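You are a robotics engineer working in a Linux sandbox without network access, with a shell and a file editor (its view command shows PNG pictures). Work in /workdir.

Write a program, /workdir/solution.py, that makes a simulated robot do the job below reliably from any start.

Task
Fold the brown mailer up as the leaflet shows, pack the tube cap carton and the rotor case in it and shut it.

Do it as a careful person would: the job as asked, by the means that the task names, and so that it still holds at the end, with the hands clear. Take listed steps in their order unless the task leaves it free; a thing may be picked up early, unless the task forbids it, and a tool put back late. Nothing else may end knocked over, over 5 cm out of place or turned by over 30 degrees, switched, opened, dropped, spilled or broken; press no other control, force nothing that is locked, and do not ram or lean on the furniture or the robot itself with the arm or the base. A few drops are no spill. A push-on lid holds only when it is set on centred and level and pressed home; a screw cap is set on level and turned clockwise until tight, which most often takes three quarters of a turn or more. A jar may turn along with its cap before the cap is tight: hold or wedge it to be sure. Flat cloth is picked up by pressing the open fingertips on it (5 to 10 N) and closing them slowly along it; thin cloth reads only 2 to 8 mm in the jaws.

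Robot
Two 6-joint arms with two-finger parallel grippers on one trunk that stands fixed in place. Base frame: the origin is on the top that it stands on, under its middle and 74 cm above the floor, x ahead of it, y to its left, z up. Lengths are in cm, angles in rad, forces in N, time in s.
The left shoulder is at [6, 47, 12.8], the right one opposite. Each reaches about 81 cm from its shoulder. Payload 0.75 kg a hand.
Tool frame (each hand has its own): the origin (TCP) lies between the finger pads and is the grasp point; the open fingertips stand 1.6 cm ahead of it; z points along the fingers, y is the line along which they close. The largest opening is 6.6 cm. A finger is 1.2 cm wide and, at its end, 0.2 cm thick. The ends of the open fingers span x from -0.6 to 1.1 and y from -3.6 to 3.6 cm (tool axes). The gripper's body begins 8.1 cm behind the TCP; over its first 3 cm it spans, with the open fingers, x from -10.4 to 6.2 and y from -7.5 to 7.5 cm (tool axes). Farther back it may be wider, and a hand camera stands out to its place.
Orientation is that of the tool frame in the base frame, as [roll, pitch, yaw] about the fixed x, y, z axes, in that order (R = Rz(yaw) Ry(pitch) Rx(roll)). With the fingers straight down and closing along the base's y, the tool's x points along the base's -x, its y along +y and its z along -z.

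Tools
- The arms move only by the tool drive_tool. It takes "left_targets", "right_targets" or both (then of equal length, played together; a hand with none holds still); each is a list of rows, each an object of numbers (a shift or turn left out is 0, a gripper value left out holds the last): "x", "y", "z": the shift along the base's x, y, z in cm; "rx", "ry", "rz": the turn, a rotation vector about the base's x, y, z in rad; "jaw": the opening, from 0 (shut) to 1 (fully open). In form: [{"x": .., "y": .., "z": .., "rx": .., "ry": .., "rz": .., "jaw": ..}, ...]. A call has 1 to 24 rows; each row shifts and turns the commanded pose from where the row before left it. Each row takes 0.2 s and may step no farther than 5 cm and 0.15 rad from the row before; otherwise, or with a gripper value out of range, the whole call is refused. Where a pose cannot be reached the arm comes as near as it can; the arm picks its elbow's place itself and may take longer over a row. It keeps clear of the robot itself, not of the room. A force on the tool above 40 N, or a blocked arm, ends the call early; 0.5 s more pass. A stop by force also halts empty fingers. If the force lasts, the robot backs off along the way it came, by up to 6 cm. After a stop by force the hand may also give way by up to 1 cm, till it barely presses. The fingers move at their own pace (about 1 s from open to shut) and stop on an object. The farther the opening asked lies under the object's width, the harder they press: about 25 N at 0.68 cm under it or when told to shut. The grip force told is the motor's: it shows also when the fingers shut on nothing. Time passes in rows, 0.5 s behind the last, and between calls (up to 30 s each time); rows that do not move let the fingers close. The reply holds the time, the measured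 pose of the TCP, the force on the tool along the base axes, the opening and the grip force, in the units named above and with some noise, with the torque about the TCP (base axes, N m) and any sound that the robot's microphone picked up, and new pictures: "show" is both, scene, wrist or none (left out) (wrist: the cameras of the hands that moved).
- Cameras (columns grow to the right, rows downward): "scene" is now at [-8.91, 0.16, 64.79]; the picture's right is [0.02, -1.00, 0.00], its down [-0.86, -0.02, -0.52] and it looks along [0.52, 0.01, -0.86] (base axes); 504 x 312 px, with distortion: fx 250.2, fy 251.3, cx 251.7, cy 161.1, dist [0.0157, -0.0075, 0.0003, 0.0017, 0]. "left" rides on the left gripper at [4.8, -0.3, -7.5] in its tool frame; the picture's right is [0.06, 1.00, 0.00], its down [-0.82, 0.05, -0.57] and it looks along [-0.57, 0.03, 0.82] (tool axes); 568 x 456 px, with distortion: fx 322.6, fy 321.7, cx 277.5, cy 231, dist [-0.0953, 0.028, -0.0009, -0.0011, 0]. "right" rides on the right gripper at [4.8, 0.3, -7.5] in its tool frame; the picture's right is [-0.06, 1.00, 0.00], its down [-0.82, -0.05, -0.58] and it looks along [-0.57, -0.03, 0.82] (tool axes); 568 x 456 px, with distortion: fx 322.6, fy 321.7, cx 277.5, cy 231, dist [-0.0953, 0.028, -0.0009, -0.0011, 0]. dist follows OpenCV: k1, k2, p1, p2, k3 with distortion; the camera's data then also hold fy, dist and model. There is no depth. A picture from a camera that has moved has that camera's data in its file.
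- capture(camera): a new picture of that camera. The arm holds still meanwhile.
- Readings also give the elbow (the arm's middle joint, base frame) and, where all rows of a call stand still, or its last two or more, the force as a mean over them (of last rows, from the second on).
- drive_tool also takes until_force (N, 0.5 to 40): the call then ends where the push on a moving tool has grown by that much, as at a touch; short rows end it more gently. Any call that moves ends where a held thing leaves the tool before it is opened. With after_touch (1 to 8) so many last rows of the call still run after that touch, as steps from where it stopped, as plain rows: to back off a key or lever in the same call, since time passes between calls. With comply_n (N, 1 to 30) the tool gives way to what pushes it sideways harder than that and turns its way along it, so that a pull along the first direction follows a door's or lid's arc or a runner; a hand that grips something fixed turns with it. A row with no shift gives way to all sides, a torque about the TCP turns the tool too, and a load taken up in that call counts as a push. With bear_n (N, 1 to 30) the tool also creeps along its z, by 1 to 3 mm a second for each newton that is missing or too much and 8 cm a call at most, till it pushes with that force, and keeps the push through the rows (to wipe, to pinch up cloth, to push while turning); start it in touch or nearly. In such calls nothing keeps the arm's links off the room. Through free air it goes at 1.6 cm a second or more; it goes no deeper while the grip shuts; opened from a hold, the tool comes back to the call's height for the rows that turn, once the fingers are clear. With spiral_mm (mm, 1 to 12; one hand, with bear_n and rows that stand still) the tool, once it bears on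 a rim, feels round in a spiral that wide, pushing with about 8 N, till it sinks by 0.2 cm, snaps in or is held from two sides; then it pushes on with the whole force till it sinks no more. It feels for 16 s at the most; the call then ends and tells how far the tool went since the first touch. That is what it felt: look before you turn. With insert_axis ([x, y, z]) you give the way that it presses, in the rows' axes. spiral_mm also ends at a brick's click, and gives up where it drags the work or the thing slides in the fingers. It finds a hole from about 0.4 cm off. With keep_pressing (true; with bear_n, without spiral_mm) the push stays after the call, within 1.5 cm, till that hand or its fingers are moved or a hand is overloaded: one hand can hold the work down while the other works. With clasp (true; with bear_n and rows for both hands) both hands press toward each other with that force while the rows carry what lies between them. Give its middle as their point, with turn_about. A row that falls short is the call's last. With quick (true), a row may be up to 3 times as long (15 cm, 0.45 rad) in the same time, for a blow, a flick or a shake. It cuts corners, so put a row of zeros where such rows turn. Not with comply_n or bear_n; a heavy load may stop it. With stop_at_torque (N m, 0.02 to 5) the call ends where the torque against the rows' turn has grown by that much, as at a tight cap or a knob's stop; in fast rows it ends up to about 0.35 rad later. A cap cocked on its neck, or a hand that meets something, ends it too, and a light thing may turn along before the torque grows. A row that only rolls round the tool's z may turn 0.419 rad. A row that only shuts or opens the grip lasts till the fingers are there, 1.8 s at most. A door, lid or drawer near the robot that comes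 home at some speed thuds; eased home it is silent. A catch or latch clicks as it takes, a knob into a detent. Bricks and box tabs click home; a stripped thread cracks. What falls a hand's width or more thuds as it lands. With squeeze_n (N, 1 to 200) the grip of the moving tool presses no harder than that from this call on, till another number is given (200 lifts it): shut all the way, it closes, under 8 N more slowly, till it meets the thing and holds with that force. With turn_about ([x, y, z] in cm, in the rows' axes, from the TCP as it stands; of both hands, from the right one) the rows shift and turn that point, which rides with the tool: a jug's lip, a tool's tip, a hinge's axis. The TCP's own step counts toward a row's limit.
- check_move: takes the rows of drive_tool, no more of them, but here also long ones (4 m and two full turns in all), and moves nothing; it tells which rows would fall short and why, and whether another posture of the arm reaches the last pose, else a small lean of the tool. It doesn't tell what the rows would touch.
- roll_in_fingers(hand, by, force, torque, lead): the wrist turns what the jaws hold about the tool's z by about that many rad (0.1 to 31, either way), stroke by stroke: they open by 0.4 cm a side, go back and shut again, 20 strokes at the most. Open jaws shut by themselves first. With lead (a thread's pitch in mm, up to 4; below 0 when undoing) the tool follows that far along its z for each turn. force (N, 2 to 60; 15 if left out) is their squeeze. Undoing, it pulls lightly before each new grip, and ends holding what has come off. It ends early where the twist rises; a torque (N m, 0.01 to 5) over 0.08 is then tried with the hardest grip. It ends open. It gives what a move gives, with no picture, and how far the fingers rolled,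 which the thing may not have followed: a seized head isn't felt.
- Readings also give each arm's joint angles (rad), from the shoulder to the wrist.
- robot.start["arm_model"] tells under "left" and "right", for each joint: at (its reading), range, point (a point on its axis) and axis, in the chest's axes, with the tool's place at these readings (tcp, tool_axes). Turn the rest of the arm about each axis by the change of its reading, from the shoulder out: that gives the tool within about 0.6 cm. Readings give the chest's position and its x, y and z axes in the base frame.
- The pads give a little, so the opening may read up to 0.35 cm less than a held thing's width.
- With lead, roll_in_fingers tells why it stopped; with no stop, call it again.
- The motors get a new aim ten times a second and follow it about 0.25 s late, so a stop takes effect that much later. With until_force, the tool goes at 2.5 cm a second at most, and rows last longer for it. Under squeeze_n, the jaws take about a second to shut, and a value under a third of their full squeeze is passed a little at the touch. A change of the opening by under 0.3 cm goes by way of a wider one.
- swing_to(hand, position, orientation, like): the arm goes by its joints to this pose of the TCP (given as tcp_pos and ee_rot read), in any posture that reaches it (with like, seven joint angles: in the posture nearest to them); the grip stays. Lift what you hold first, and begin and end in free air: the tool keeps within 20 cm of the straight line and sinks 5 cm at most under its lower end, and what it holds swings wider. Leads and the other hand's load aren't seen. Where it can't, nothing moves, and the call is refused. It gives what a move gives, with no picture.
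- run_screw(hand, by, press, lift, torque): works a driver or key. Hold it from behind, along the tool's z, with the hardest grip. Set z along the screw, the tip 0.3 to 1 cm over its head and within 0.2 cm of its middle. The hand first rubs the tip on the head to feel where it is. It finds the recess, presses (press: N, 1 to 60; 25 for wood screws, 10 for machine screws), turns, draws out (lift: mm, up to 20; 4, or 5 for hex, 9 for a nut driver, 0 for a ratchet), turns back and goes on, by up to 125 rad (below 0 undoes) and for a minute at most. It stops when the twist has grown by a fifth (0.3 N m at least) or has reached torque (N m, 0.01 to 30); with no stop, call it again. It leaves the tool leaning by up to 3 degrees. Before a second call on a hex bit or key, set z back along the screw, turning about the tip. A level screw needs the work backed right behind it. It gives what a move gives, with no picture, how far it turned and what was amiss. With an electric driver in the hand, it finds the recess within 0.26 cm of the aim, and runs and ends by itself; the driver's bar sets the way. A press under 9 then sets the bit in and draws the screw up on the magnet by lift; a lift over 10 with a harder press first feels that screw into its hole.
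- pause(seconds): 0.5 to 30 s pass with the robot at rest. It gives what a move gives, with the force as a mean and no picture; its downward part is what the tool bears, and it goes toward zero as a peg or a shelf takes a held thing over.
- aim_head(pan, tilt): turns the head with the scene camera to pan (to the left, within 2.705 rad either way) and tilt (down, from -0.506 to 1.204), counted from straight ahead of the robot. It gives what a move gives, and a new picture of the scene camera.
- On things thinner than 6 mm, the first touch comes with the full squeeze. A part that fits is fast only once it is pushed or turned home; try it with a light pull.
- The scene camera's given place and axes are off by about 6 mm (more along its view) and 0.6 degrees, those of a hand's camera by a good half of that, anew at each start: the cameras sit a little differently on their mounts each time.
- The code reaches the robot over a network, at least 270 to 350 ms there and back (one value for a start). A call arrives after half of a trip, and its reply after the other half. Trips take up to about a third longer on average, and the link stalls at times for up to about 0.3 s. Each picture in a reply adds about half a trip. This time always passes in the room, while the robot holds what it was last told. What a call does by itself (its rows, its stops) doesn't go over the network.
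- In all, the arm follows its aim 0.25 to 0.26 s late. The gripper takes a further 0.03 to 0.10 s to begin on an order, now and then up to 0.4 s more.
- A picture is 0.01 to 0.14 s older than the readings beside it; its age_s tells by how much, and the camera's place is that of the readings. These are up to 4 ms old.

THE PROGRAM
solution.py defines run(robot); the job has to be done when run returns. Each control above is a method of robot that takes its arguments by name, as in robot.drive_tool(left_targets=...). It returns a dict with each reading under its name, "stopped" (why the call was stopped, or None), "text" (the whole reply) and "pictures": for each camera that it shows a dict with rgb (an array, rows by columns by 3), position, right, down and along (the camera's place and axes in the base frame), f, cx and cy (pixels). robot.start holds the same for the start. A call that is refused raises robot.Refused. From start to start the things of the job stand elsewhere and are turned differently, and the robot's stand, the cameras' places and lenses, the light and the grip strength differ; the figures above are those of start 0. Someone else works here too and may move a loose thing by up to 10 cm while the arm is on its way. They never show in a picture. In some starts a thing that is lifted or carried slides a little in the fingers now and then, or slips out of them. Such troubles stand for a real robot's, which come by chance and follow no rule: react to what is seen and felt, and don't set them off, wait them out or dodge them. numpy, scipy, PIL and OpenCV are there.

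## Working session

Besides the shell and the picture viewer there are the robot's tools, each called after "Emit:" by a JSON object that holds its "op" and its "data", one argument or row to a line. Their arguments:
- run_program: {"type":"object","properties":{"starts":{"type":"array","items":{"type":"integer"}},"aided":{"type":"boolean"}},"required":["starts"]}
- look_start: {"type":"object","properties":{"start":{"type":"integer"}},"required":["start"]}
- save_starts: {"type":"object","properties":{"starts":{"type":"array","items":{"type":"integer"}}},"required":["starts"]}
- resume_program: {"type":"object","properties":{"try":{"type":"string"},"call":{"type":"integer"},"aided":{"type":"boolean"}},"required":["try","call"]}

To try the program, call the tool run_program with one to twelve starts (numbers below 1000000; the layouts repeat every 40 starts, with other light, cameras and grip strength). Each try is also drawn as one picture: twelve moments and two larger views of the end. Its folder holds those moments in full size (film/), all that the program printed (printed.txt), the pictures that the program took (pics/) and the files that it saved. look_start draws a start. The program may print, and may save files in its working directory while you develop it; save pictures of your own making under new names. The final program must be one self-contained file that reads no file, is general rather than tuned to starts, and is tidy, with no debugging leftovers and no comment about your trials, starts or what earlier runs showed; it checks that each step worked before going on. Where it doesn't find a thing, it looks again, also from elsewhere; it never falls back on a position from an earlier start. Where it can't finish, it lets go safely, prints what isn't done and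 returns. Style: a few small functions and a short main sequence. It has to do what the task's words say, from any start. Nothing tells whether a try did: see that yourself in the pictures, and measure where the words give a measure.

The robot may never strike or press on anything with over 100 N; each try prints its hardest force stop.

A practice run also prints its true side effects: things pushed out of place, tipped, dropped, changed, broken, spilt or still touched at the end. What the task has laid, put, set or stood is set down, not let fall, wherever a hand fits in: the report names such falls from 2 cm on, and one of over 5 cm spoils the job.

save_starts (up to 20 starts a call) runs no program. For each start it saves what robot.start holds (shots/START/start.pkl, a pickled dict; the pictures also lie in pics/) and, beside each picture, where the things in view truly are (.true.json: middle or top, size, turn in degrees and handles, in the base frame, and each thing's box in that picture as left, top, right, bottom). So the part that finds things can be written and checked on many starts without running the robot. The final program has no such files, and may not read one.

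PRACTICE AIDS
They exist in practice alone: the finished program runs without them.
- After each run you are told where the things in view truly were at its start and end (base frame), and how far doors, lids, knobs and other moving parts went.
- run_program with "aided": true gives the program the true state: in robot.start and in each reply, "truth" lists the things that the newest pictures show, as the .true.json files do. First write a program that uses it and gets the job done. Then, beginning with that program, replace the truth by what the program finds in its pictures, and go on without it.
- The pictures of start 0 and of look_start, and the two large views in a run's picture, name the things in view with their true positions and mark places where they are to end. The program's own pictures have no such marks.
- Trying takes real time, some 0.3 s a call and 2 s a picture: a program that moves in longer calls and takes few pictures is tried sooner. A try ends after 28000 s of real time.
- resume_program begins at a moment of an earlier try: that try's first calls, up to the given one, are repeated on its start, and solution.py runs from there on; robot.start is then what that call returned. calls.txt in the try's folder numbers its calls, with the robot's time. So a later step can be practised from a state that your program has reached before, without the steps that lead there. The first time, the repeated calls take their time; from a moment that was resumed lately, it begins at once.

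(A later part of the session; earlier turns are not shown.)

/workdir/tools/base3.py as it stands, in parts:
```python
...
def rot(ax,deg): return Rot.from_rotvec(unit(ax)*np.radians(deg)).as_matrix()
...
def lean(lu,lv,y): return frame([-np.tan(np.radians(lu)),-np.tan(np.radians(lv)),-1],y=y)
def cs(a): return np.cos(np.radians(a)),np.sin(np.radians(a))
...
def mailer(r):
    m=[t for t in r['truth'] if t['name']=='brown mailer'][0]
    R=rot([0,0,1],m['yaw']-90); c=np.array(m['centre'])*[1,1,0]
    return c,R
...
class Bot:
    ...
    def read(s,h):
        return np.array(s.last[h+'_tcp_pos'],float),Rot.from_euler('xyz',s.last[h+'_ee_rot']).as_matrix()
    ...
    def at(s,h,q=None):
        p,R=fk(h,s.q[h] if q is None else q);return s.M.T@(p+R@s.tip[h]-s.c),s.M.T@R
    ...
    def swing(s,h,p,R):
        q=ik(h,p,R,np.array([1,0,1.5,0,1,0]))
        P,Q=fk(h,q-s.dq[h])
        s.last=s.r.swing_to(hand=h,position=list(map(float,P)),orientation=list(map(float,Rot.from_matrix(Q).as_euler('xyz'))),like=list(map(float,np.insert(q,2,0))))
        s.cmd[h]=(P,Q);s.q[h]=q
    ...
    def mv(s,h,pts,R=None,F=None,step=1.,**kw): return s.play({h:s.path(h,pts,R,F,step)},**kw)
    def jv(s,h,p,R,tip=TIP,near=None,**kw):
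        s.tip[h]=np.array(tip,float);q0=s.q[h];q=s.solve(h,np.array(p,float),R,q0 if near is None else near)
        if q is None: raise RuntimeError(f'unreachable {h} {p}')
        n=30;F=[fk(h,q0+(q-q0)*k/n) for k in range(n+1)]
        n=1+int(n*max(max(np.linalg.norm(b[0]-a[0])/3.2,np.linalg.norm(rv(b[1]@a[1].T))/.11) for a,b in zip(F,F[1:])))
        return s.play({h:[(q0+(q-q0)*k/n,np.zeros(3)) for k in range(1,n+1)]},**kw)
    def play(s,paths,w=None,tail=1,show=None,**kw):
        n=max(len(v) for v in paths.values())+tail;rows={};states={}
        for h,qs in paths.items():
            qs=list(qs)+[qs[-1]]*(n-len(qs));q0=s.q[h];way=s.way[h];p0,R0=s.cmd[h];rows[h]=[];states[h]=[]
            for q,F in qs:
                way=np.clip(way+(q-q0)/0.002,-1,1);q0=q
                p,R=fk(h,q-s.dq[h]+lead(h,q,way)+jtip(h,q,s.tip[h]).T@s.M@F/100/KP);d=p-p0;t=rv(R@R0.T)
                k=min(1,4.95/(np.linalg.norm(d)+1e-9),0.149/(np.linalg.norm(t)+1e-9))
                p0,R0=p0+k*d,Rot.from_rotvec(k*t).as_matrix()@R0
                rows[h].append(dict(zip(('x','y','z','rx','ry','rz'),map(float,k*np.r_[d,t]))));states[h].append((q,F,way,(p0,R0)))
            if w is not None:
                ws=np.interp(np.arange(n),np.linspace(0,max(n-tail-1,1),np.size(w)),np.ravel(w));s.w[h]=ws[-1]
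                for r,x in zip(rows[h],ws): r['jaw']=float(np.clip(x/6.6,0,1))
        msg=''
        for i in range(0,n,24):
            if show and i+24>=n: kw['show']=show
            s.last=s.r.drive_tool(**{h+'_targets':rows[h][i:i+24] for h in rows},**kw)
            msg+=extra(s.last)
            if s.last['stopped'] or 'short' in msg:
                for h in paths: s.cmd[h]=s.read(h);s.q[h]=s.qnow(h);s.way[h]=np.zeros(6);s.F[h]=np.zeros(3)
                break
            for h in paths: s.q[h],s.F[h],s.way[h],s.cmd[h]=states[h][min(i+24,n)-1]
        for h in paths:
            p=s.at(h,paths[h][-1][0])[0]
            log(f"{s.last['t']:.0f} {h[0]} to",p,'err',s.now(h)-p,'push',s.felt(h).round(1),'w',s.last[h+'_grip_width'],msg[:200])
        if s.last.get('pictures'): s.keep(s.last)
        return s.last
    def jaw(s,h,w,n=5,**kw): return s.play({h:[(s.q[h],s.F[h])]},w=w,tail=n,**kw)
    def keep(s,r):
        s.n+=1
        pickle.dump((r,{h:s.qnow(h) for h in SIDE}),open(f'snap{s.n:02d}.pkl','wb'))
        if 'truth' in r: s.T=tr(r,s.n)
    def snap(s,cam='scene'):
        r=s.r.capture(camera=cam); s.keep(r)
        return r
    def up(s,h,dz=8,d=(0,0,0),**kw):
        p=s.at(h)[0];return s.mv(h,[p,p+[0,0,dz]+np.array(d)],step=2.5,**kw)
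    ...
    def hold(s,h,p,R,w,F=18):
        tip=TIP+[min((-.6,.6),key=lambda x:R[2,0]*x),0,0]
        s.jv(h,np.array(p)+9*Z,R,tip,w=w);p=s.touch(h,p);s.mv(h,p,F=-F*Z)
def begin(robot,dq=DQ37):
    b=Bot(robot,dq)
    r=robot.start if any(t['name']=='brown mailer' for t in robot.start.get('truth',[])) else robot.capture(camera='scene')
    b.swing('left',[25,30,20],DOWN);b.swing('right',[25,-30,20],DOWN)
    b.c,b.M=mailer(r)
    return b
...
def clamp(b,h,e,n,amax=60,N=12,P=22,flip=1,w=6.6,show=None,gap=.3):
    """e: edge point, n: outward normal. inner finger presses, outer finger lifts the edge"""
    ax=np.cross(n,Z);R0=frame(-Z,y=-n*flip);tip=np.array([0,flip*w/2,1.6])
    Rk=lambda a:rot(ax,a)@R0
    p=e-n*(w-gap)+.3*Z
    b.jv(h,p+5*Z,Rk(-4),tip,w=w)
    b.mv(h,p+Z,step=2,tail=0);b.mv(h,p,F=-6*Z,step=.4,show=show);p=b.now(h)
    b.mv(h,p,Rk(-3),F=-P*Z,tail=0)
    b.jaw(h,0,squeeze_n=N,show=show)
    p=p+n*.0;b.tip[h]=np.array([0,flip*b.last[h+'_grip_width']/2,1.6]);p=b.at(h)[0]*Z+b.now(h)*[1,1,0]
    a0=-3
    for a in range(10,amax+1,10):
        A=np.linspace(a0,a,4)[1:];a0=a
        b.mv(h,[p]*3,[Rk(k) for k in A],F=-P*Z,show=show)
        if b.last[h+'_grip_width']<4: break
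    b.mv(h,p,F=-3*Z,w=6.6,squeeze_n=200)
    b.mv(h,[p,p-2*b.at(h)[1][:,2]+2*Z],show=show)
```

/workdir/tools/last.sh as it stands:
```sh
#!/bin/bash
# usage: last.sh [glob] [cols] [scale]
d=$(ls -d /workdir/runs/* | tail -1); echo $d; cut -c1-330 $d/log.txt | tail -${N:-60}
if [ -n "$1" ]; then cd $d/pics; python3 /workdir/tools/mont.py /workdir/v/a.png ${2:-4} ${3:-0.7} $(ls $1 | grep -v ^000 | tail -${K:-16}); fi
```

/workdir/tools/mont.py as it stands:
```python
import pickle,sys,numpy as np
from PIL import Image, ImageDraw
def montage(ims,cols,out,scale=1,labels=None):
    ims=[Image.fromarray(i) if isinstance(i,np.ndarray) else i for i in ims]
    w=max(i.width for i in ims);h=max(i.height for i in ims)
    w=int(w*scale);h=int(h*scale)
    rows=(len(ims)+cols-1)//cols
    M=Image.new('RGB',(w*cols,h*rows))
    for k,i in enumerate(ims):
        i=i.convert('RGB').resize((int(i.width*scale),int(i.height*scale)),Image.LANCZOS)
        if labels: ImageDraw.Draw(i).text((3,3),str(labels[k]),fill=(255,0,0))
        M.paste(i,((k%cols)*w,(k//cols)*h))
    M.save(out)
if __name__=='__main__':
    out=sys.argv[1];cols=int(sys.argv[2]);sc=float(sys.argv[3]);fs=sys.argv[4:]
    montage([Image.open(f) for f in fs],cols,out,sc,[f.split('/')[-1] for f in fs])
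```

```bash
cd /workdir
python3 - <<'E'
s=open('tools/base3.py').read()
s=s.replace("""    b.mv(h,p,F=-3*Z,w=6.6,squeeze_n=200)
    b.mv(h,[p,p-2*b.at(h)[1][:,2]+2*Z],show=show)
""","""    b.mv(h,[p,p-1.5*b.at(h)[1][:,2]+Z],w=[5.6,5.8,6.6],squeeze_n=200,show=show)
""")
open('tools/base3.py','w').write(s)
E
cat tools/base3.py - > solution.py <<'E'
def run(robot):
    b=begin(robot)
    h='right'
    clamp(b,h,np.array([11,-3.,0]),U,60,N=20,P=25)
    b.up(h,8,show='both');b.c,b.M=mailer(b.last)
    R=lean(30,-20,-U);v=-6
    b.jv(h,[13,v,7],R,[0,-2.2,1.6],w=4.4)
    b.hold('left',[-3,5,.3],lean(0,35,U),0,20)
    arc=lambda a,r:np.array([5.16+r*cs(a)[0],v,.15+r*cs(a)[1]])
    b.mv(h,[arc(25,7.5),arc(15,6),arc(15,5)])
    b.mv(h,[arc(k,5) for k in range(20,71,10)],show='wrist')
    b.mv(h,[arc(k,5) for k in (50,40,30)],show='wrist')
    b.mv(h,[arc(k,5) for k in range(40,91,10)],[lean(k,-20,-U) for k in np.linspace(30,15,6)],show='wrist')
    b.mv(h,[arc(k,5) for k in (70,60,50,40)],show='wrist')
    b.mv(h,[arc(k,5) for k in range(50,121,10)],show='wrist')
    b.mv(h,[arc(k,5) for k in range(110,49,-10)],show='wrist')
    b.mv(h,[arc(k,5) for k in range(60,121,10)],show='wrist');robot.pause(seconds=30)
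    b.mv(h,[arc(k,5) for k in range(110,49,-10)],show='wrist')
    b.mv(h,[arc(k,5) for k in range(60,121,10)],w=[4.4,4.4])
    b.mv(h,[arc(k,4.8) for k in range(130,151,10)],lean(25,-20,-U),show='wrist')
    b.mv(h,[arc(k,5) for k in range(140,59,-10)],show='wrist')
    robot.pause(seconds=30);b.snap(h)
E
```

```text
(no output)
```

Emit:
{"op": "run_program", "data": {
  "starts": [37],
  "aided": true
}}

```text
start 37: the program ran to its end; ended at 140 s after 35 calls; force stops 1, the hardest at 40 N; side effects: mailer is still touched; picture: runs/023_start37/film.png
truly, at the start (base frame, cm): brown mailer middle [22.7, 2.4, 0.2], turned 95.0 degrees; tube cap carton middle [18.8, 30.3, 0.9], turned 23.0 degrees; brown mailer inside top [22.3, 2.3, 0.3], turned 95.0 degrees; rotor case middle [18.2, -29.6, 0.9], turned 30.0 degrees; brown mailer left wall top middle [24.0, -12.2, 0.2], turned to -0.0 degrees (shut 90.0, open 0.0); brown mailer left outer wall middle [23.7, -8.9, 0.2], turned to -0.0 degrees (shut 90.0, open 0.0); brown mailer left inner wall middle [24.3, -15.3, 0.2], turned to -0.0 degrees (shut 90.0, open 0.0); brown mailer left front ear middle [31.6, -7.1, 0.2], turned to -0.0 degrees (shut 90.0, open 0.0); brown mailer left back ear middle [15.7, -8.6, 0.2], turned to 0.0 degrees (shut 90.0, open 0.0); brown mailer front wall middle [30.7, 3.1, 0.2], turned to 0.0 degrees (shut 90.0, open 0.0); brown mailer right front ear middle [29.7, 13.3, 0.2], turned to -0.0 degrees (shut 90.0, open 0.0); brown mailer back wall middle [14.6, 1.6, 0.2], turned to -0.0 degrees (shut 90.0, open 0.0); brown mailer right outer wall middle [21.7, 13.6, 0.2], turned to -0.0 degrees (shut 90.0, open 0.0); brown mailer right wall top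 middle [21.4, 16.9, 0.2], turned to -0.0 degrees (shut 90.0, open 0.0); brown mailer right inner wall middle [21.1, 20.1, 0.2], turned to -0.0 degrees (shut 90.0, open 0.0); brown mailer left lid wing middle [7.6, -8.4, 0.2], turned to 0.0 degrees (shut 90.0, open 0.0)
truly, at the end (base frame, cm): brown mailer middle [22.2, 2.4, 0.2], turned 94.0 degrees; tube cap carton middle [18.8, 30.3, 0.9], turned 23.0 degrees; brown mailer inside top [21.8, 2.4, 0.3], turned 94.0 degrees; rotor case middle [18.2, -29.6, 0.9], turned 30.0 degrees; brown mailer right outer wall middle [21.5, 13.7, 0.2], turned to 0.2 degrees (shut 90.0, open 0.0); brown mailer right back ear middle [13.6, 12.1, 0.2], turned to 0.1 degrees (shut 90.0, open 0.0); brown mailer left front ear middle [30.6, -7.3, 1.3], turned to 0.0 degrees (shut 90.0, open 0.0); brown mailer back wall middle [14.1, 1.9, 0.2], turned to 0.0 degrees (shut 90.0, open 0.0); brown mailer front wall middle [30.0, 2.9, 1.4], turned to 25.0 degrees (shut 90.0, open 0.0); brown mailer right wall top middle [21.2, 16.9, 0.2], turned to -0.0 degrees (shut 90.0, open 0.0); brown mailer left outer wall middle [23.0, -8.9, 0.2], turned to 0.2 degrees (shut 90.0, open 0.0); brown mailer right front ear middle [29.2, 13.1, 1.3], turned to -0.0 degrees (shut 90.0, open 0.0); brown mailer right inner wall middle [21.0, 20.1, 0.2], turned to -0.0 degrees (shut 90.0, open 0.0); brown mailer left wall top middle [23.2, -12.2, 0.2], turned to -0.1 degrees (shut 90.0, open 0.0); brown mailer right lid wing middle [5.6, 10.7, 0.2], turned to 0.1 degrees (shut 90.0, open 0.0); brown mailer lid middle [6.2, 1.3, 0.2], turned to -0.0 degrees (shut 90.0, open 0.0)
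truly, parts that move: brown mailer left wall top turns from 90 (shut) to 0 (open) degrees: -0 at the start, -0.1 to -0 on the way, -0.1 at the end; brown mailer left outer wall turns from 90 (shut) to 0 (open) degrees: -0 at the start, -0 to 0.6 on the way, 0.2 at the end; brown mailer left inner wall turns from 90 (shut) to 0 (open) degrees: -0 at the start, -0 to -0 on the way, -0 at the end; brown mailer left front ear turns from 90 (shut) to 0 (open) degrees: -0 at the start, -0 to -0 on the way, 0 at the end; brown mailer left back ear turns from 90 (shut) to 0 (open) degrees: 0 at the start, 0 to 0.3 on the way, 0.3 at the end; brown mailer front wall turns from 90 (shut) to 0 (open) degrees: 0 at the start, 0 to 49.5 on the way, 25 at the end; brown mailer right front ear turns from 90 (shut) to 0 (open) degrees: -0 at the start, -0 to -0 on the way, -0 at the end; brown mailer back wall turns from 90 (shut) to 0 (open) degrees: -0 at the start, -0.1 to -0 on the way, 0 at the end
```

```bash
cd /workdir && K=18 tools/last.sh '*right.png' 6 0.5
```

```text
/workdir/runs/023_start37
8 r to [ 4.7 -3.   5.3] err [0.01 0.15 0.05] push [0.4 0.  0.9] w 6.59 
9 r to [ 4.7 -3.   1.3] err [-0.05  0.14  0.19] push [ 1.2  0.9 -0.1] w 6.59 
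11 r to [ 4.7 -3.   0.3] err [-0.08 -0.02  0.04] push [ 0.2  0.4 -5.4] w 6.53 
12 r to [ 4.62 -3.02  0.34] err [ 0.04 -0.01 -0.16] push [ -1.7  -0.9 -22.2] w 6.59 
19 r to [ 4.62 -3.02  0.34] err [ 0.02 -0.07 -0.19] push [ -2.7  -1.7 -22.6] w 5.7 
21 r to [ 5.09 -3.09  0.31] err [-0.06 -0.04 -0.12] push [  0.8  -0.4 -24.1] w 5.66 
23 r to [ 5.09 -3.09  0.31] err [-0.19 -0.21 -0.1 ] push [  1.7  -0.8 -21.8] w 5.63 
25 r to [ 5.09 -3.09  0.31] err [-0.23 -0.19 -0.05] push [  1.7   0.4 -19.3] w 5.6 
26 r to [ 5.09 -3.09  0.31] err [-0.3  -0.2  -0.03] push [  1.7   1.7 -14.9] w 5.6 
28 r to [ 5.09 -3.09  0.31] err [-0.34 -0.16 -0.  ] push [  0.9   2.  -14. ] w 5.6 
30 r to [ 5.09 -3.09  0.31] err [-0.37 -0.26  0.04] push [0. 0. 0.] w 5.06 stopped in row 4 (right hand): the force on the tool passed its limit at 40 N (the readings are from after the stop); the commanded pose is now the measured one
32 r to [ 3.85 -3.09  2.15] err [0.15 0.44 0.64] push [-0.9 -1.2  0.4] w 6.59 
34 r to [ 3.85 -3.09 10.15] err [0.12 0.54 0.73] push [0.4 0.7 0. ] w 6.59 
  TRUTH#1 base [22.4, 2.2, 0.2] yaw 94.0 tilt 0  fw=24 low=1
38 r to [13. -6.  7.] err [0.31 0.29 0.91] push [ 1.2  2.  -3.1] w 4.38 
43 l to [-3.   5.   9.3] err [-0.02  0.12 -0.18] push [-1.3 -0.7  3.6] w 0.0 
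45 l to [-3.   5.   1.5] err [-0.17  0.05 -0.02] push [-0.5 -3.   2.5] w 0.0 
47 l to [-3.   5.   0.3] err [-0.22  0.07  0.21] push [ -0.3 -10.3  -5.6] w 0.0 
48 l to [-3.22  5.07  0.51] err [-0.06  0.15  0.  ] push [ -1.6 -11.6 -19.5] w 0.0 
51 r to [ 9.99 -6.    1.44] err [0.41 0.32 0.77] push [-0.3  1.3 -3.7] w 4.42 
53 r to [ 6.87 -6.    4.85] err [0.09 0.33 0.71] push [ 0.5  0.6 -1.7] w 4.38 
  TRUTH#2 base [22.3, 2.2, 0.2] yaw 94.0 tilt 0  fw=25
55 r to [ 9.49 -6.    2.65] err [0.01 0.34 0.87] push [ 0.9  1.  -3.1] w 4.38 
  TRUTH#3 base [22.3, 2.2, 0.2] yaw 94.0 tilt 0  fw=25
58 r to [ 5.16 -6.    5.15] err [0.14 0.42 0.88] push [ 1.5  2.3 -5. ] w 4.38 
  TRUTH#4 base [22.3, 2.2, 0.2] yaw 94.0 tilt 0  fw=25
60 r to [ 8.99 -6.    3.36] err [0.3  0.48 0.93] push [ 1.3  2.1 -3. ] w 4.38 
  TRUTH#5 base [22.3, 2.3, 0.2] yaw 94.0 tilt 0  fw=25
63 r to [ 2.66 -6.    4.48] err [0.15 0.5  0.78] push [ 1.2  1.8 -0.8] w 4.38 
  TRUTH#6 base [22.3, 2.3, 0.2] yaw 94.0 tilt 0  fw=25
65 r to [ 8.37 -6.    3.98] err [0.1  0.34 0.75] push [ 1.6  2.2 -3.2] w 4.38 
  TRUTH#7 base [22.3, 2.3, 0.2] yaw 94.0 tilt 0  fw=25
68 r to [ 2.66 -6.    4.48] err [0.12 0.34 0.81] push [ 0.7  2.2 -3.7] w 4.38 
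  TRUTH#8 base [22.3, 2.3, 0.2] yaw 94.0 tilt 0  fw=25
101 r to [ 8.37 -6.    3.98] err [0.13 0.43 0.91] push [ 1.6  2.3 -2. ] w 4.38 
  TRUTH#9 base [22.2, 2.4, 0.2] yaw 94.0 tilt 0  fw=25
104 r to [ 2.66 -6.    4.48] err [0.08 0.45 0.93] push [ 0.9  1.8 -3.7] w 4.38 
106 r to [ 1.   -6.    2.55] err [0.06 0.52 0.91] push [ 0.8  0.8 -2.7] w 4.38 
  TRUTH#10 base [22.2, 2.4, 0.2] yaw 94.0 tilt 0  fw=25
109 r to [ 7.66 -6.    4.48] err [0.07 0.35 0.92] push [ 0.7  1.6 -4.9] w 4.38 
  TRUTH#11 base [22.2, 2.4, 0.2] yaw 94.0 tilt 0  fw=25
  TRUTH#12 base [22.2, 2.4, 0.2] yaw 94.0 tilt 0  fw=25
```

```bash
cd /workdir && sed -i 's/clamp(b,h,np.array(\[11,-3.,0\]),U,60,N=20,P=25)/clamp(b,h,np.array([11,-3.,0]),U,40,N=18,P=20)/; s/arc(25,7.5),arc(15,6),arc(15,5)\]/arc(25,7.5),arc(8,6.3),arc(8,5.2)]/' solution.py
```

```text
(no output)
```

Emit:
{"op": "run_program", "data": {
  "starts": [37],
  "aided": true
}}

```text
start 37: the program ran to its end; ended at 137 s after 33 calls; force stops 1, the hardest at 40 N; side effects: mailer is still touched; picture: runs/024_start37/film.png
truly, at the start (base frame, cm): brown mailer middle [22.7, 2.4, 0.2], turned 95.0 degrees; tube cap carton middle [18.8, 30.3, 0.9], turned 23.0 degrees; brown mailer inside top [22.3, 2.3, 0.3], turned 95.0 degrees; rotor case middle [18.2, -29.6, 0.9], turned 30.0 degrees; brown mailer left wall top middle [24.0, -12.2, 0.2], turned to -0.0 degrees (shut 90.0, open 0.0); brown mailer left outer wall middle [23.7, -8.9, 0.2], turned to -0.0 degrees (shut 90.0, open 0.0); brown mailer left inner wall middle [24.3, -15.3, 0.2], turned to -0.0 degrees (shut 90.0, open 0.0); brown mailer left front ear middle [31.6, -7.1, 0.2], turned to -0.0 degrees (shut 90.0, open 0.0); brown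 mailer left back ear middle [15.7, -8.6, 0.2], turned to 0.0 degrees (shut 90.0, open 0.0); brown mailer front wall middle [30.7, 3.1, 0.2], turned to 0.0 degrees (shut 90.0, open 0.0); brown mailer right front ear middle [29.7, 13.3, 0.2], turned to -0.0 degrees (shut 90.0, open 0.0); brown mailer back wall middle [14.6, 1.6, 0.2], turned to -0.0 degrees (shut 90.0, open 0.0); brown mailer right outer wall middle [21.7, 13.6, 0.2], turned to -0.0 degrees (shut 90.0, open 0.0); brown mailer right wall top middle [21.4, 16.9, 0.2], turned to -0.0 degrees (shut 90.0, open 0.0); brown mailer right inner wall middle [21.1, 20.1, 0.2], turned to -0.0 degrees (shut 90.0, open 0.0); brown mailer left lid wing middle [7.6, -8.4, 0.2], turned to 0.0 degrees (shut 90.0, open 0.0)
truly, at the end (base frame, cm): brown mailer middle [21.6, 2.1, 0.2], turned 91.0 degrees; tube cap carton middle [18.8, 30.3, 0.9], turned 23.0 degrees; brown mailer inside top [21.2, 2.0, 0.3], turned 91.0 degrees; rotor case middle [18.2, -29.6, 0.9], turned 30.0 degrees; brown mailer right outer wall middle [21.4, 13.4, 0.2], turned to 0.5 degrees (shut 90.0, open 0.0); brown mailer right back ear middle [13.5, 12.2, 0.2], turned to 0.1 degrees (shut 90.0, open 0.0); brown mailer back wall middle [13.5, 1.9, 0.2], turned to 0.0 degrees (shut 90.0, open 0.0); brown mailer left front ear middle [29.6, -8.0, 1.1], turned to 0.0 degrees (shut 90.0, open 0.0); brown mailer front wall middle [29.5, 2.2, 1.1], turned to 19.7 degrees (shut 90.0, open 0.0); brown mailer right wall top middle [21.4, 16.6, 0.2], turned to -0.0 degrees (shut 90.0, open 0.0); brown mailer right front ear middle [29.3, 12.4, 1.1], turned to -0.0 degrees (shut 90.0, open 0.0); brown mailer right inner wall middle [21.3, 19.8, 0.2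], turned to -0.0 degrees (shut 90.0, open 0.0); brown mailer left outer wall middle [21.8, -9.2, 0.2], turned to 0.1 degrees (shut 90.0, open 0.0); brown mailer right lid wing middle [5.4, 11.1, 0.2], turned to 0.1 degrees (shut 90.0, open 0.0); brown mailer lid middle [5.6, 1.8, 0.2], turned to -0.0 degrees (shut 90.0, open 0.0); brown mailer left wall top middle [21.9, -12.5, 0.2], turned to -0.1 degrees (shut 90.0, open 0.0)
truly, parts that move: brown mailer left wall top turns from 90 (shut) to 0 (open) degrees: -0 at the start, -0.1 to -0 on the way, -0.1 at the end; brown mailer left outer wall turns from 90 (shut) to 0 (open) degrees: -0 at the start, -0 to 0.5 on the way, 0.1 at the end; brown mailer left inner wall turns from 90 (shut) to 0 (open) degrees: -0 at the start, -0 to -0 on the way, -0 at the end; brown mailer left front ear turns from 90 (shut) to 0 (open) degrees: -0 at the start, -0 to -0 on the way, 0 at the end; brown mailer left back ear turns from 90 (shut) to 0 (open) degrees: 0 at the start, 0 to 0 on the way, 0 at the end; brown mailer front wall turns from 90 (shut) to 0 (open) degrees: 0 at the start, 0 to 45.8 on the way, 19.7 at the end; brown mailer right front ear turns from 90 (shut) to 0 (open) degrees: -0 at the start, -0 to -0 on the way, -0 at the end; brown mailer back wall turns from 90 (shut) to 0 (open) degrees: -0 at the start, -0.1 to 3.7 on the way, 0 at the end
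```

```bash
cd /workdir && K=18 tools/last.sh '*right.png' 6 0.5
```

```text
/workdir/runs/024_start37
8 r to [ 4.7 -3.   5.3] err [0.01 0.15 0.05] push [0.4 0.  0.9] w 6.59 
9 r to [ 4.7 -3.   1.3] err [-0.05  0.14  0.19] push [ 1.2  0.9 -0.1] w 6.59 
11 r to [ 4.7 -3.   0.3] err [-0.08 -0.03  0.04] push [ 0.6  1.  -5.2] w 6.53 
12 r to [ 4.62 -3.03  0.34] err [ 0.02 -0.01 -0.16] push [ -1.4  -0.9 -17.5] w 6.59 
19 r to [ 4.62 -3.03  0.34] err [ 0.07 -0.09 -0.11] push [ -2.4  -1.2 -18.6] w 5.57 
21 r to [ 5.21 -3.12  0.31] err [-0.08 -0.06 -0.04] push [  0.3  -0.3 -20.3] w 5.54 
23 r to [ 5.21 -3.12  0.31] err [-0.2  -0.17  0.  ] push [  1.5  -0.4 -19. ] w 5.54 
25 r to [ 5.21 -3.12  0.31] err [-0.27 -0.14  0.03] push [  2.1   0.3 -14.2] w 5.54 
26 r to [ 5.21 -3.12  0.31] err [-0.29 -0.18  0.06] push [  1.9   1.7 -11.9] w 5.54 
29 r to [ 4.24 -3.12  2.46] err [-0.08 -0.23 -0.24] push [0.4 1.1 0.7] w 6.4 
31 r to [ 4.24 -3.12 10.46] err [-0.09 -0.02  0.15] push [ 1.5  1.  -2.6] w 6.4 
  TRUTH#1 base [22.3, 2.2, 0.2] yaw 94.0 tilt 0  fw=15
35 r to [13. -6.  7.] err [ 0.21 -0.12  0.03] push [ 0.1  1.3 -0.5] w 4.42 
40 l to [-3.   5.   9.3] err [-0.05  0.01 -0.07] push [0.  1.4 1.1] w 0.0 
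41 l to [-3.   5.   1.5] err [-0.25  0.06  0.01] push [ 1.  -0.5 -0.4] w 0.0 
43 l to [-3.   5.   0.3] err [-0.24  0.05  0.22] push [ 1.6  4.6 -9.1] w 0.0 
45 l to [-3.24  5.05  0.52] err [-0.08  0.27  0.01] push [ -0.4  -8.3 -24. ] w 0.0 
48 r to [10.31 -6.    0.87] err [ 0.14 -0.18 -0.07] push [-2.2 -0.1 -2.5] w 4.42 
50 r to [ 6.87 -6.    4.85] err [ 1.07 -0.82 -0.39] push [-5.4  5.  -9.3] w 4.45 
  TRUTH#2 base [21.8, 2.0, 0.5] yaw 91.0 tilt 4  bw=4 fw=46 row=1
52 r to [ 9.49 -6.    2.65] err [-0.4  -0.37  0.09] push [0. 0. 0.] w 4.42 stopped in row 5 (left hand): the force on the tool passed its limit at 40 N (the readings are from after the stop); the commanded pose is now the measured one
  TRUTH#3 base [21.7, 2.1, 0.2] yaw 91.0 tilt 0  fw=20 row=1
54 r to [ 5.16 -6.    5.15] err [0.18 0.39 1.88] push [ 0.2  5.  -9.9] w 4.42 
  TRUTH#4 base [21.7, 2.1, 0.2] yaw 91.0 tilt 0  fw=20 row=1
56 r to [ 8.99 -6.    3.36] err [0.24 0.39 1.91] push [-0.4  3.8 -8.8] w 4.42 
  TRUTH#5 base [21.7, 2.1, 0.2] yaw 91.0 tilt 0  fw=20 row=1
59 r to [ 2.66 -6.    4.48] err [0.21 0.36 1.89] push [-0.5  5.6 -9.3] w 4.42 
  TRUTH#6 base [21.7, 2.1, 0.2] yaw 91.0 tilt 0  fw=20 row=1
62 r to [ 8.37 -6.    3.98] err [0.26 0.34 1.98] push [ 0.   5.  -9.5] w 4.42 
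  TRUTH#7 base [21.7, 2.1, 0.2] yaw 91.0 tilt 0  fw=20 row=1
64 r to [ 2.66 -6.    4.48] err [0.23 0.37 2.01] push [-0.1  6.6 -9.6] w 4.42 
  TRUTH#8 base [21.7, 2.1, 0.2] yaw 91.0 tilt 0  fw=20 row=1
98 r to [ 8.37 -6.    3.98] err [0.14 0.33 1.89] push [-0.2  4.1 -8. ] w 4.42 
  TRUTH#9 base [21.6, 2.1, 0.2] yaw 91.0 tilt 0  fw=20 row=1
100 r to [ 2.66 -6.    4.48] err [0.2  0.36 1.98] push [ 0.1  6.8 -8.9] w 4.42 
102 r to [ 1.   -6.    2.55] err [0.16 0.42 1.99] push [-1.1  3.9 -8.1] w 4.42 
  TRUTH#10 base [21.6, 2.1, 0.2] yaw 91.0 tilt 0  fw=20 row=1
105 r to [ 7.66 -6.    4.48] err [0.23 0.35 1.94] push [-1.4  2.6 -7.2] w 4.42 
  TRUTH#11 base [21.6, 2.1, 0.2] yaw 91.0 tilt 0  fw=20 row=1
  TRUTH#12 base [21.6, 2.1, 0.2] yaw 91.0 tilt 0  fw=20
```

```bash
cd /workdir && python3 - <<'E'
s=open('tools/base3.py').read()
s=s.replace("'w',s.last[h+'_grip_width'],msg[:200])","'F',round(np.linalg.norm(s.last[h+'_contact_force'])),'w',s.last[h+'_grip_width'],msg[:200])")
s=s.replace("""        if s.last.get('pictures'): s.keep(s.last)
""","""        if s.last.get('pictures'): s.keep(s.last)
        if s.last['stopped'] or 'short' in msg: s.snap();raise SystemExit
""")
s+='''
def turn(b,h,c,ax,deg,F=None,n=None,**kw):
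    p,R=b.at(h);n=n or 1+int(abs(deg)/6);Q=[rot(ax,deg*k/n) for k in range(1,n+1)]
    return b.mv(h,[c+q@(p-c) for q in Q],[q@R for q in Q],F=F,step=2,**kw)
'''
open('tools/base3.py','w').write(s)
E
cat tools/base3.py - > solution.py <<'E'
def run(robot):
    b=begin(robot)
    h='right'
    clamp(b,h,np.array([11,-3.,0]),U,40,N=18,P=20)
    b.up(h,8,show='both');b.c,b.M=mailer(b.last)
    R=lean(35,-20,-U);v=-6
    b.jv(h,[13,v,7],R,[0,-2.2,1.6],w=4.4)
    b.hold('left',[3,3,.3],lean(-10,35,U),0,14)
    arc=lambda a,r:np.array([5.16+r*cs(a)[0],v,.15+r*cs(a)[1]])
    b.mv(h,[arc(25,7.5),arc(7,6.3),arc(7,5.2)])
    A=range(15,86,10)
    b.mv(h,[arc(k,5.1) for k in A],F=[4*np.array([-cs(k)[1],0,cs(k)[0]]) for k in A],show='wrist')
    b.mv(h,[arc(k,5) for k in (70,50,35)],show='wrist')
    b.mv(h,[arc(35,8)]);b.up('left',15,d=[0,12,0],show='wrist');b.c,b.M=mailer(b.last)
    a0=b.T['front wall']['now']
    for a in (90,110,130):
        v=-2;R=lean(90-a0-10,0,-U)
        b.jv(h,arc(a0+5,9),R,w=3);b.mv(h,arc(a0+5,2.5));b.jaw(h,0,show='wrist')
        turn(b,h,np.array([5.16,0,.15]),-V,a-a0-10,F=-6*Z,show='wrist')
        turn(b,h,np.array([5.16,0,.15]),-V,-25,F=-2*Z,show='wrist')
        b.jaw(h,3.5,show='wrist');p,R=b.at(h);b.mv(h,p-7*R[:,2],show='wrist');b.c,b.M=mailer(b.last);a0=b.T['front wall']['now']
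E
```

```text
(no output)
```

Emit:
{"op": "run_program", "data": {
  "starts": [37],
  "aided": true
}}

```text
start 37: the program crashed; ended at 58 s after 23 calls; force stops 0; side effects: none; picture: runs/025_start37/film.png
truly, at the start (base frame, cm): brown mailer middle [22.7, 2.4, 0.2], turned 95.0 degrees; tube cap carton middle [18.8, 30.3, 0.9], turned 23.0 degrees; brown mailer inside top [22.3, 2.3, 0.3], turned 95.0 degrees; rotor case middle [18.2, -29.6, 0.9], turned 30.0 degrees; brown mailer left wall top middle [24.0, -12.2, 0.2], turned to -0.0 degrees (shut 90.0, open 0.0); brown mailer left outer wall middle [23.7, -8.9, 0.2], turned to -0.0 degrees (shut 90.0, open 0.0); brown mailer left inner wall middle [24.3, -15.3, 0.2], turned to -0.0 degrees (shut 90.0, open 0.0); brown mailer left front ear middle [31.6, -7.1, 0.2], turned to -0.0 degrees (shut 90.0, open 0.0); brown mailer left back ear middle [15.7, -8.6, 0.2], turned to 0.0 degrees (shut 90.0, open 0.0); brown mailer front wall middle [30.7, 3.1, 0.2], turned to 0.0 degrees (shut 90.0, open 0.0); brown mailer right front ear middle [29.7, 13.3, 0.2], turned to -0.0 degrees (shut 90.0, open 0.0); brown mailer back wall middle [14.6, 1.6, 0.2], turned to -0.0 degrees (shut 90.0, open 0.0); brown mailer right outer wall middle [21.7, 13.6, 0.2], turned to -0.0 degrees (shut 90.0, open 0.0); brown mailer right wall top middle [21.4, 16.9, 0.2], turned to -0.0 degrees (shut 90.0, open 0.0); brown mailer right inner wall middle [21.1, 20.1, 0.2], turned to -0.0 degrees (shut 90.0, open 0.0); brown mailer left lid wing middle [7.6, -8.4, 0.2], turned to 0.0 degrees (shut 90.0, open 0.0)
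truly, at the end (base frame, cm): brown mailer middle [21.4, 2.4, 0.2], turned 89.0 degrees; tube cap carton middle [18.8, 30.3, 0.9], turned 23.0 degrees; brown mailer inside top [21.0, 2.4, 0.3], turned 89.0 degrees; rotor case middle [18.2, -29.6, 0.9], turned 30.0 degrees; brown mailer left front ear middle [28.6, -8.0, 1.7], turned to 0.0 degrees (shut 90.0, open 0.0); brown mailer front wall middle [28.9, 2.2, 1.8], turned to 33.7 degrees (shut 90.0, open 0.0); brown mailer left outer wall middle [21.1, -8.9, 0.2], turned to 0.1 degrees (shut 90.0, open 0.0); brown mailer left wall top middle [21.0, -12.2, 0.2], turned to -0.0 degrees (shut 90.0, open 0.0); brown mailer right wall top middle [21.7, 17.0, 0.2], turned to -0.0 degrees (shut 90.0, open 0.0); brown mailer right inner wall middle [21.8, 20.2, 0.2], turned to -0.0 degrees (shut 90.0, open 0.0); brown mailer right front ear middle [29.1, 12.5, 1.7], turned to 0.0 degrees (shut 90.0, open 0.0); brown mailer right outer wall middle [21.6, 13.7, 0.2], turned to 0.1 degrees (shut 90.0, open 0.0); brown mailer left inner wall middle [21.0, -15.4, 0.2], turned to -0.0 degrees (shut 90.0, open 0.0); brown mailer right back ear middle [13.6, 12.8, 0.2], turned to 0.1 degrees (shut 90.0, open 0.0); brown mailer left back ear middle [13.2, -7.7, 0.2], turned to 0.2 degrees (shut 90.0, open 0.0); brown mailer back wall middle [13.2, 2.6, 0.2], turned to -0.0 degrees (shut 90.0, open 0.0)
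truly, parts that move: brown mailer left wall top turns from 90 (shut) to 0 (open) degrees: -0 at the start, -0 to -0 on the way, -0 at the end; brown mailer left outer wall turns from 90 (shut) to 0 (open) degrees: -0 at the start, -0 to 0.7 on the way, 0.1 at the end; brown mailer left inner wall turns from 90 (shut) to 0 (open) degrees: -0 at the start, -0 to -0 on the way, -0 at the end; brown mailer left front ear turns from 90 (shut) to 0 (open) degrees: -0 at the start, -0 to -0 on the way, 0 at the end; brown mailer left back ear turns from 90 (shut) to 0 (open) degrees: 0 at the start, 0 to 0.2 on the way, 0.2 at the end; brown mailer front wall turns from 90 (shut) to 0 (open) degrees: 0 at the start, 0 to 69.9 on the way, 33.7 at the end; brown mailer right front ear turns from 90 (shut) to 0 (open) degrees: -0 at the start, -0 to -0 on the way, 0 at the end; brown mailer back wall turns from 90 (shut) to 0 (open) degrees: -0 at the start, -0.1 to 0.1 on the way, -0 at the end
Traceback (most recent call last):
  File "solution.py", line 212, in run
    b.jv(h,arc(a0+5,9),R,w=3);b.mv(h,arc(a0+5,2.5));b.jaw(h,0,show='wrist')
    ~~~~^^^^^^^^^^^^^^^^^^^^^
  File "solution.py", line 115, in jv
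    if q is None: raise RuntimeError(f'unreachable {h} {p}')
                  ^^^^^^^^^^^^^^^^^^^^^^^^^^^^^^^^^^^^^^^^^^
RuntimeError: unreachable right [12.18 -2.    5.78]
```

```bash
cd /workdir && K=18 tools/last.sh '*right.png' 6 0.5 | tail -n +12
```

```text
31 r to [ 4.19 -3.12 10.46] err [-0.18 -0.    0.11] push [ 1.8  1.2 -0.5] F 4 w 6.59 
  TRUTH#1 base [22.2, 2.2, 0.2] yaw 94.0 tilt 0  fw=14 low=1
35 r to [13. -6.  7.] err [ 0.1  -0.16 -0.05] push [-0.7  0.7 -0.7] F 10 w 4.42 
40 l to [3.  3.  9.3] err [-0.06 -0.04 -0.1 ] push [-0.6  1.2  2.2] F 2 w 0.0 
41 l to [3.  3.  1.5] err [-0.27  0.08 -0.08] push [ 2.7  5.2 -1.4] F 3 w 0.0 
43 l to [3.  3.  0.3] err [-0.33  0.1   0.18] push [  4.2   1.6 -11.1] F 14 w 0.0 
45 l to [2.67 3.1  0.48] err [-0.14  0.31 -0.03] push [  2.8  -7.1 -21.1] F 12 w 0.0 
47 r to [10.32 -6.    0.78] err [ 0.06 -0.14 -0.11] push [-1.1  0.  -0.8] F 12 w 4.42 
50 r to [ 5.6  -6.    5.23] err [ 0.2  -0.52  0.01] push [-6.3  4.2 -8.6] F 12 w 4.45 
  TRUTH#2 base [21.3, 2.4, 0.2] yaw 89.0 tilt 0  fw=70
52 r to [ 9.26 -6.    3.02] err [ 0.1  -0.03  0.08] push [-0.1  0.9 -1.4] F 8 w 4.42 
  TRUTH#3 base [21.3, 2.4, 0.2] yaw 89.0 tilt 0  fw=34
54 r to [11.71 -6.    4.74] err [ 0.09 -0.01 -0.03] push [-0.7 -0.2 -0.5] F 10 w 4.42 
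58 l to [ 2.67 15.1  15.48] err [ 0.01 -0.09 -0.06] push [-0.5  2.3  2.5] F 3 w 0.0 
  TRUTH#4 base [21.4, 2.4, 0.2] yaw 89.0 tilt 0  fw=34
```

```bash
cd /workdir && tail -5 runs/025_start37/calls.txt | cut -c1-200; cat tools/base3.py - > solution.py <<'E'
def run(robot):
    b=begin(robot);h='right';b.snap()
    v=-3
    arc=lambda a,r:np.array([5.16+r*cs(a)[0],v,.15+r*cs(a)[1]])
    a0=b.T['front wall']['now'];C=np.array([5.16,0,.15])
    for a in (95,120,140):
        R=rot(-V,a0+12-90)@lean(0,-25,-U)
        b.jv(h,arc(a0+3,2.5)-5*R[:,2],R,w=3);b.mv(h,arc(a0+3,2.5));b.jaw(h,0,show='wrist')
        turn(b,h,C,-V,a-a0-12,F=-6*Z,show='wrist')
        turn(b,h,C,-V,-.4*a-8,F=-2*Z,show='wrist')
        b.jaw(h,3.5,show='wrist');p,R=b.at(h);b.mv(h,p-7*R[:,2],show='wrist');b.c,b.M=mailer(b.last);a0=b.T['front wall']['now']
E
```

```text
19 47.4 s drive_tool
20 50.1 s drive_tool
21 52.5 s drive_tool
22 54.2 s drive_tool
23 57.5 s drive_tool
```

Emit:
{"op": "resume_program", "data": {
  "try": "025_start37",
  "call": 23,
  "aided": true
}}

```text
start 37: the program ran to its end; ended at 124 s after 24 calls; force stops 0; side effects: none; picture: runs/026_start37/film.png
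truly, at the start (base frame, cm): brown mailer middle [22.7, 2.4, 0.2], turned 95.0 degrees; tube cap carton middle [18.8, 30.3, 0.9], turned 23.0 degrees; brown mailer inside top [22.3, 2.3, 0.3], turned 95.0 degrees; rotor case middle [18.2, -29.6, 0.9], turned 30.0 degrees; brown mailer left wall top middle [24.0, -12.2, 0.2], turned to -0.0 degrees (shut 90.0, open 0.0); brown mailer left outer wall middle [23.7, -8.9, 0.2], turned to -0.0 degrees (shut 90.0, open 0.0); brown mailer left inner wall middle [24.3, -15.3, 0.2], turned to -0.0 degrees (shut 90.0, open 0.0); brown mailer left front ear middle [31.6, -7.1, 0.2], turned to -0.0 degrees (shut 90.0, open 0.0); brown mailer left back ear middle [15.7, -8.6, 0.2], turned to 0.0 degrees (shut 90.0, open 0.0); brown mailer front wall middle [30.7, 3.1, 0.2], turned to 0.0 degrees (shut 90.0, open 0.0); brown mailer right front ear middle [29.7, 13.3, 0.2], turned to -0.0 degrees (shut 90.0, open 0.0); brown mailer back wall middle [14.6, 1.6, 0.2], turned to -0.0 degrees (shut 90.0, open 0.0); brown mailer right outer wall middle [21.7, 13.6, 0.2], turned to -0.0 degrees (shut 90.0, open 0.0); brown mailer right wall top middle [21.4, 16.9, 0.2], turned to -0.0 degrees (shut 90.0, open 0.0); brown mailer right inner wall middle [21.1, 20.1, 0.2], turned to -0.0 degrees (shut 90.0, open 0.0); brown mailer left lid wing middle [7.6, -8.4, 0.2], turned to 0.0 degrees (shut 90.0, open 0.0)
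truly, at the end (base frame, cm): brown mailer middle [22.9, 2.3, 0.2], turned 87.0 degrees; tube cap carton middle [18.8, 30.3, 0.9], turned 23.0 degrees; brown mailer inside top [22.5, 2.3, 0.3], turned 87.0 degrees; rotor case middle [18.2, -29.6, 0.9], turned 30.0 degrees; brown mailer left front ear middle [28.4, -8.2, 2.8], turned to -1.3 degrees (shut 90.0, open 0.0); brown mailer front wall middle [28.9, 2.0, 2.9], turned to 72.6 degrees (shut 90.0, open 0.0); brown mailer left outer wall middle [22.3, -9.0, 0.2], turned to 0.2 degrees (shut 90.0, open 0.0); brown mailer left wall top middle [22.2, -12.2, 0.2], turned to -0.0 degrees (shut 90.0, open 0.0); brown mailer left inner wall middle [22.0, -15.4, 0.2], turned to -0.0 degrees (shut 90.0, open 0.0); brown mailer right front ear middle [29.5, 12.2, 2.8], turned to -1.3 degrees (shut 90.0, open 0.0); brown mailer left back ear middle [14.5, -7.5, 0.2], turned to 0.3 degrees (shut 90.0, open 0.0); brown mailer back wall middle [14.8, 2.7, 0.2], turned to -0.0 degrees (shut 90.0, open 0.0); brown mailer right outer wall middle [23.5, 13.6, 0.2], turned to 0.5 degrees (shut 90.0, open 0.0); brown mailer right inner wall middle [23.8, 20.1, 0.2], turned to -0.0 degrees (shut 90.0, open 0.0); brown mailer right wall top middle [23.7, 16.9, 0.2], turned to 0.0 degrees (shut 90.0, open 0.0); brown mailer right back ear middle [15.5, 13.0, 0.2], turned to 0.5 degrees (shut 90.0, open 0.0)
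truly, parts that move: brown mailer left wall top turns from 90 (shut) to 0 (open) degrees: -0 at the start, -0 to -0 on the way, -0 at the end; brown mailer left outer wall turns from 90 (shut) to 0 (open) degrees: -0 at the start, -0 to 0.7 on the way, 0.2 at the end; brown mailer left inner wall turns from 90 (shut) to 0 (open) degrees: -0 at the start, -0 to -0 on the way, -0 at the end; brown mailer left front ear turns from 90 (shut) to 0 (open) degrees: -0 at the start, -2.9 to -0 on the way, -1.3 at the end; brown mailer left back ear turns from 90 (shut) to 0 (open) degrees: 0 at the start, 0 to 0.4 on the way, 0.3 at the end; brown mailer front wall turns from 90 (shut) to 0 (open) degrees: 0 at the start, 0 to 138 on the way, 72.6 at the end; brown mailer right front ear turns from 90 (shut) to 0 (open) degrees: -0 at the start, -2.9 to -0 on the way, -1.3 at the end; brown mailer back wall turns from 90 (shut) to 0 (open) degrees: -0 at the start, -0.1 to 0.1 on the way, -0 at the end
```

```bash
cd /workdir && K=18 tools/last.sh '*right.png' 5 0.5
```

```text
/workdir/runs/026_start37
  TRUTH#1 base [21.4, 2.4, 0.2] yaw 89.0 tilt 0  fw=34
67 r to [10.33 -5.11  4.89] err [-0.12 -0.07  0.01] push [-0.1 -0.2 -0.2] F 7 w 3.01 
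69 r to [ 7.16 -3.    1.64] err [-0.06  0.01  0.08] push [ 0.4  0.3 -0.4] F 3 w 3.01 
71 r to [ 7.16 -3.    1.64] err [-0.22  0.09  0.03] push [-0.2 -1.6 -1.4] F 8 w 0.22 
  TRUTH#2 base [21.4, 2.5, 0.2] yaw 89.0 tilt 0  fw=42
75 r to [ 5.33 -3.    2.64] err [-0.25 -0.15 -0.08] push [ 2.3  3.5 -6.6] F 7 w 0.19 
  TRUTH#3 base [21.5, 2.2, 0.2] yaw 89.0 tilt 0  fw=93
79 r to [ 7.08 -3.    1.76] err [ 0.06 -0.02  0.16] push [-0.1  0.4 -1.6] F 10 w 0.19 
  TRUTH#4 base [21.8, 2.5, 0.2] yaw 88.0 tilt 0  fw=49
82 r to [ 7.08 -3.    1.76] err [ 0.06 -0.03 -0.11] push [-0.1  0.1 -1.3] F 4 w 3.49 
  TRUTH#5 base [21.8, 2.5, 0.2] yaw 88.0 tilt 0  fw=47
84 r to [11.24 -5.96  6.54] err [-0.    0.02 -0.05] push [ 0.5 -0.2  1. ] F 4 w 3.49 
  TRUTH#6 base [21.8, 2.5, 0.2] yaw 88.0 tilt 0  fw=47
86 r to [ 9.09 -5.11  5.96] err [-0.09  0.11  0.04] push [ 1.2 -0.1  1.1] F 9 w 2.98 
88 r to [ 6.76 -3.    2.07] err [ 0.06 -0.07  0.1 ] push [ 0.1  1.7 -1. ] F 2 w 2.98 
91 r to [ 6.76 -3.    2.07] err [-0.11  0.12  0.22] push [ 0.3  0.6 -3.4] F 8 w 0.22 
  TRUTH#7 base [21.7, 2.6, 0.2] yaw 88.0 tilt 0  fw=56
94 r to [ 4.26 -3.    2.48] err [-0.28 -0.11  0.01] push [ 3.8  3.9 -9.5] F 11 w 0.19 
  TRUTH#8 base [22.0, 2.4, 0.2] yaw 88.0 tilt 0  fw=119
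98 r to [ 6.59 -3.    2.2 ] err [ 0.37 -0.07  0.4 ] push [-1.6  2.7 -5.6] F 6 w 0.19 
  TRUTH#9 base [22.4, 2.4, 0.2] yaw 87.0 tilt 0  fw=64
100 r to [ 6.59 -3.    2.2 ] err [ 0.21 -0.17 -0.1 ] push [-0.7  1.8 -2.6] F 5 w 3.49 
  TRUTH#10 base [22.4, 2.4, 0.2] yaw 87.0 tilt 0  fw=61
103 r to [ 9.38 -5.96  7.9 ] err [-0.05 -0.04 -0.12] push [-0.3 -1.   1.3] F 4 w 3.49 
  TRUTH#11 base [22.4, 2.4, 0.2] yaw 87.0 tilt 0  fw=61
104 r to [ 7.56 -5.11  6.74] err [-0.03 -0.09 -0.04] push [-0.2  0.2 -1. ] F 8 w 2.98 
106 r to [ 6.25 -3.    2.4 ] err [0.08 0.02 0.04] push [-0.5 -0.4  0.4] F 2 w 2.98 
109 r to [ 6.25 -3.    2.4 ] err [-0.24  0.29  0.26] push [ 1.  -1.8 -0.3] F 7 w 0.19 
  TRUTH#12 base [22.4, 2.7, 0.2] yaw 88.0 tilt 0  fw=72
113 r to [ 3.52 -3.    2.04] err [-0.29  0.04 -0.06] push [ 2.6  2.9 -3.3] F 10 w 0.19 
  TRUTH#13 base [22.6, 2.4, 0.2] yaw 87.0 tilt 0  fw=138 lfe=-3 rfe=-3
118 r to [ 6.14 -3.    2.45] err [0.22 0.01 0.33] push [-0.5  2.4 -4.6] F 8 w 0.19 
  TRUTH#14 base [22.9, 2.3, 0.2] yaw 87.0 tilt 0  fw=76 lfe=-1 rfe=-1
121 r to [ 6.14 -3.    2.45] err [ 0.19 -0.02  0.04] push [-0.1  2.  -3.3] F 3 w 3.49 
  TRUTH#15 base [22.9, 2.3, 0.2] yaw 87.0 tilt 0  fw=73 lfe=-1 rfe=-1
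123 r to [ 7.67 -5.96  8.61] err [-0.05  0.04  0.04] push [0.6 0.3 0.2] F 3 w 3.49 
  TRUTH#16 base [22.9, 2.3, 0.2] yaw 87.0 tilt 0  fw=73 lfe=-1 rfe=-1
```

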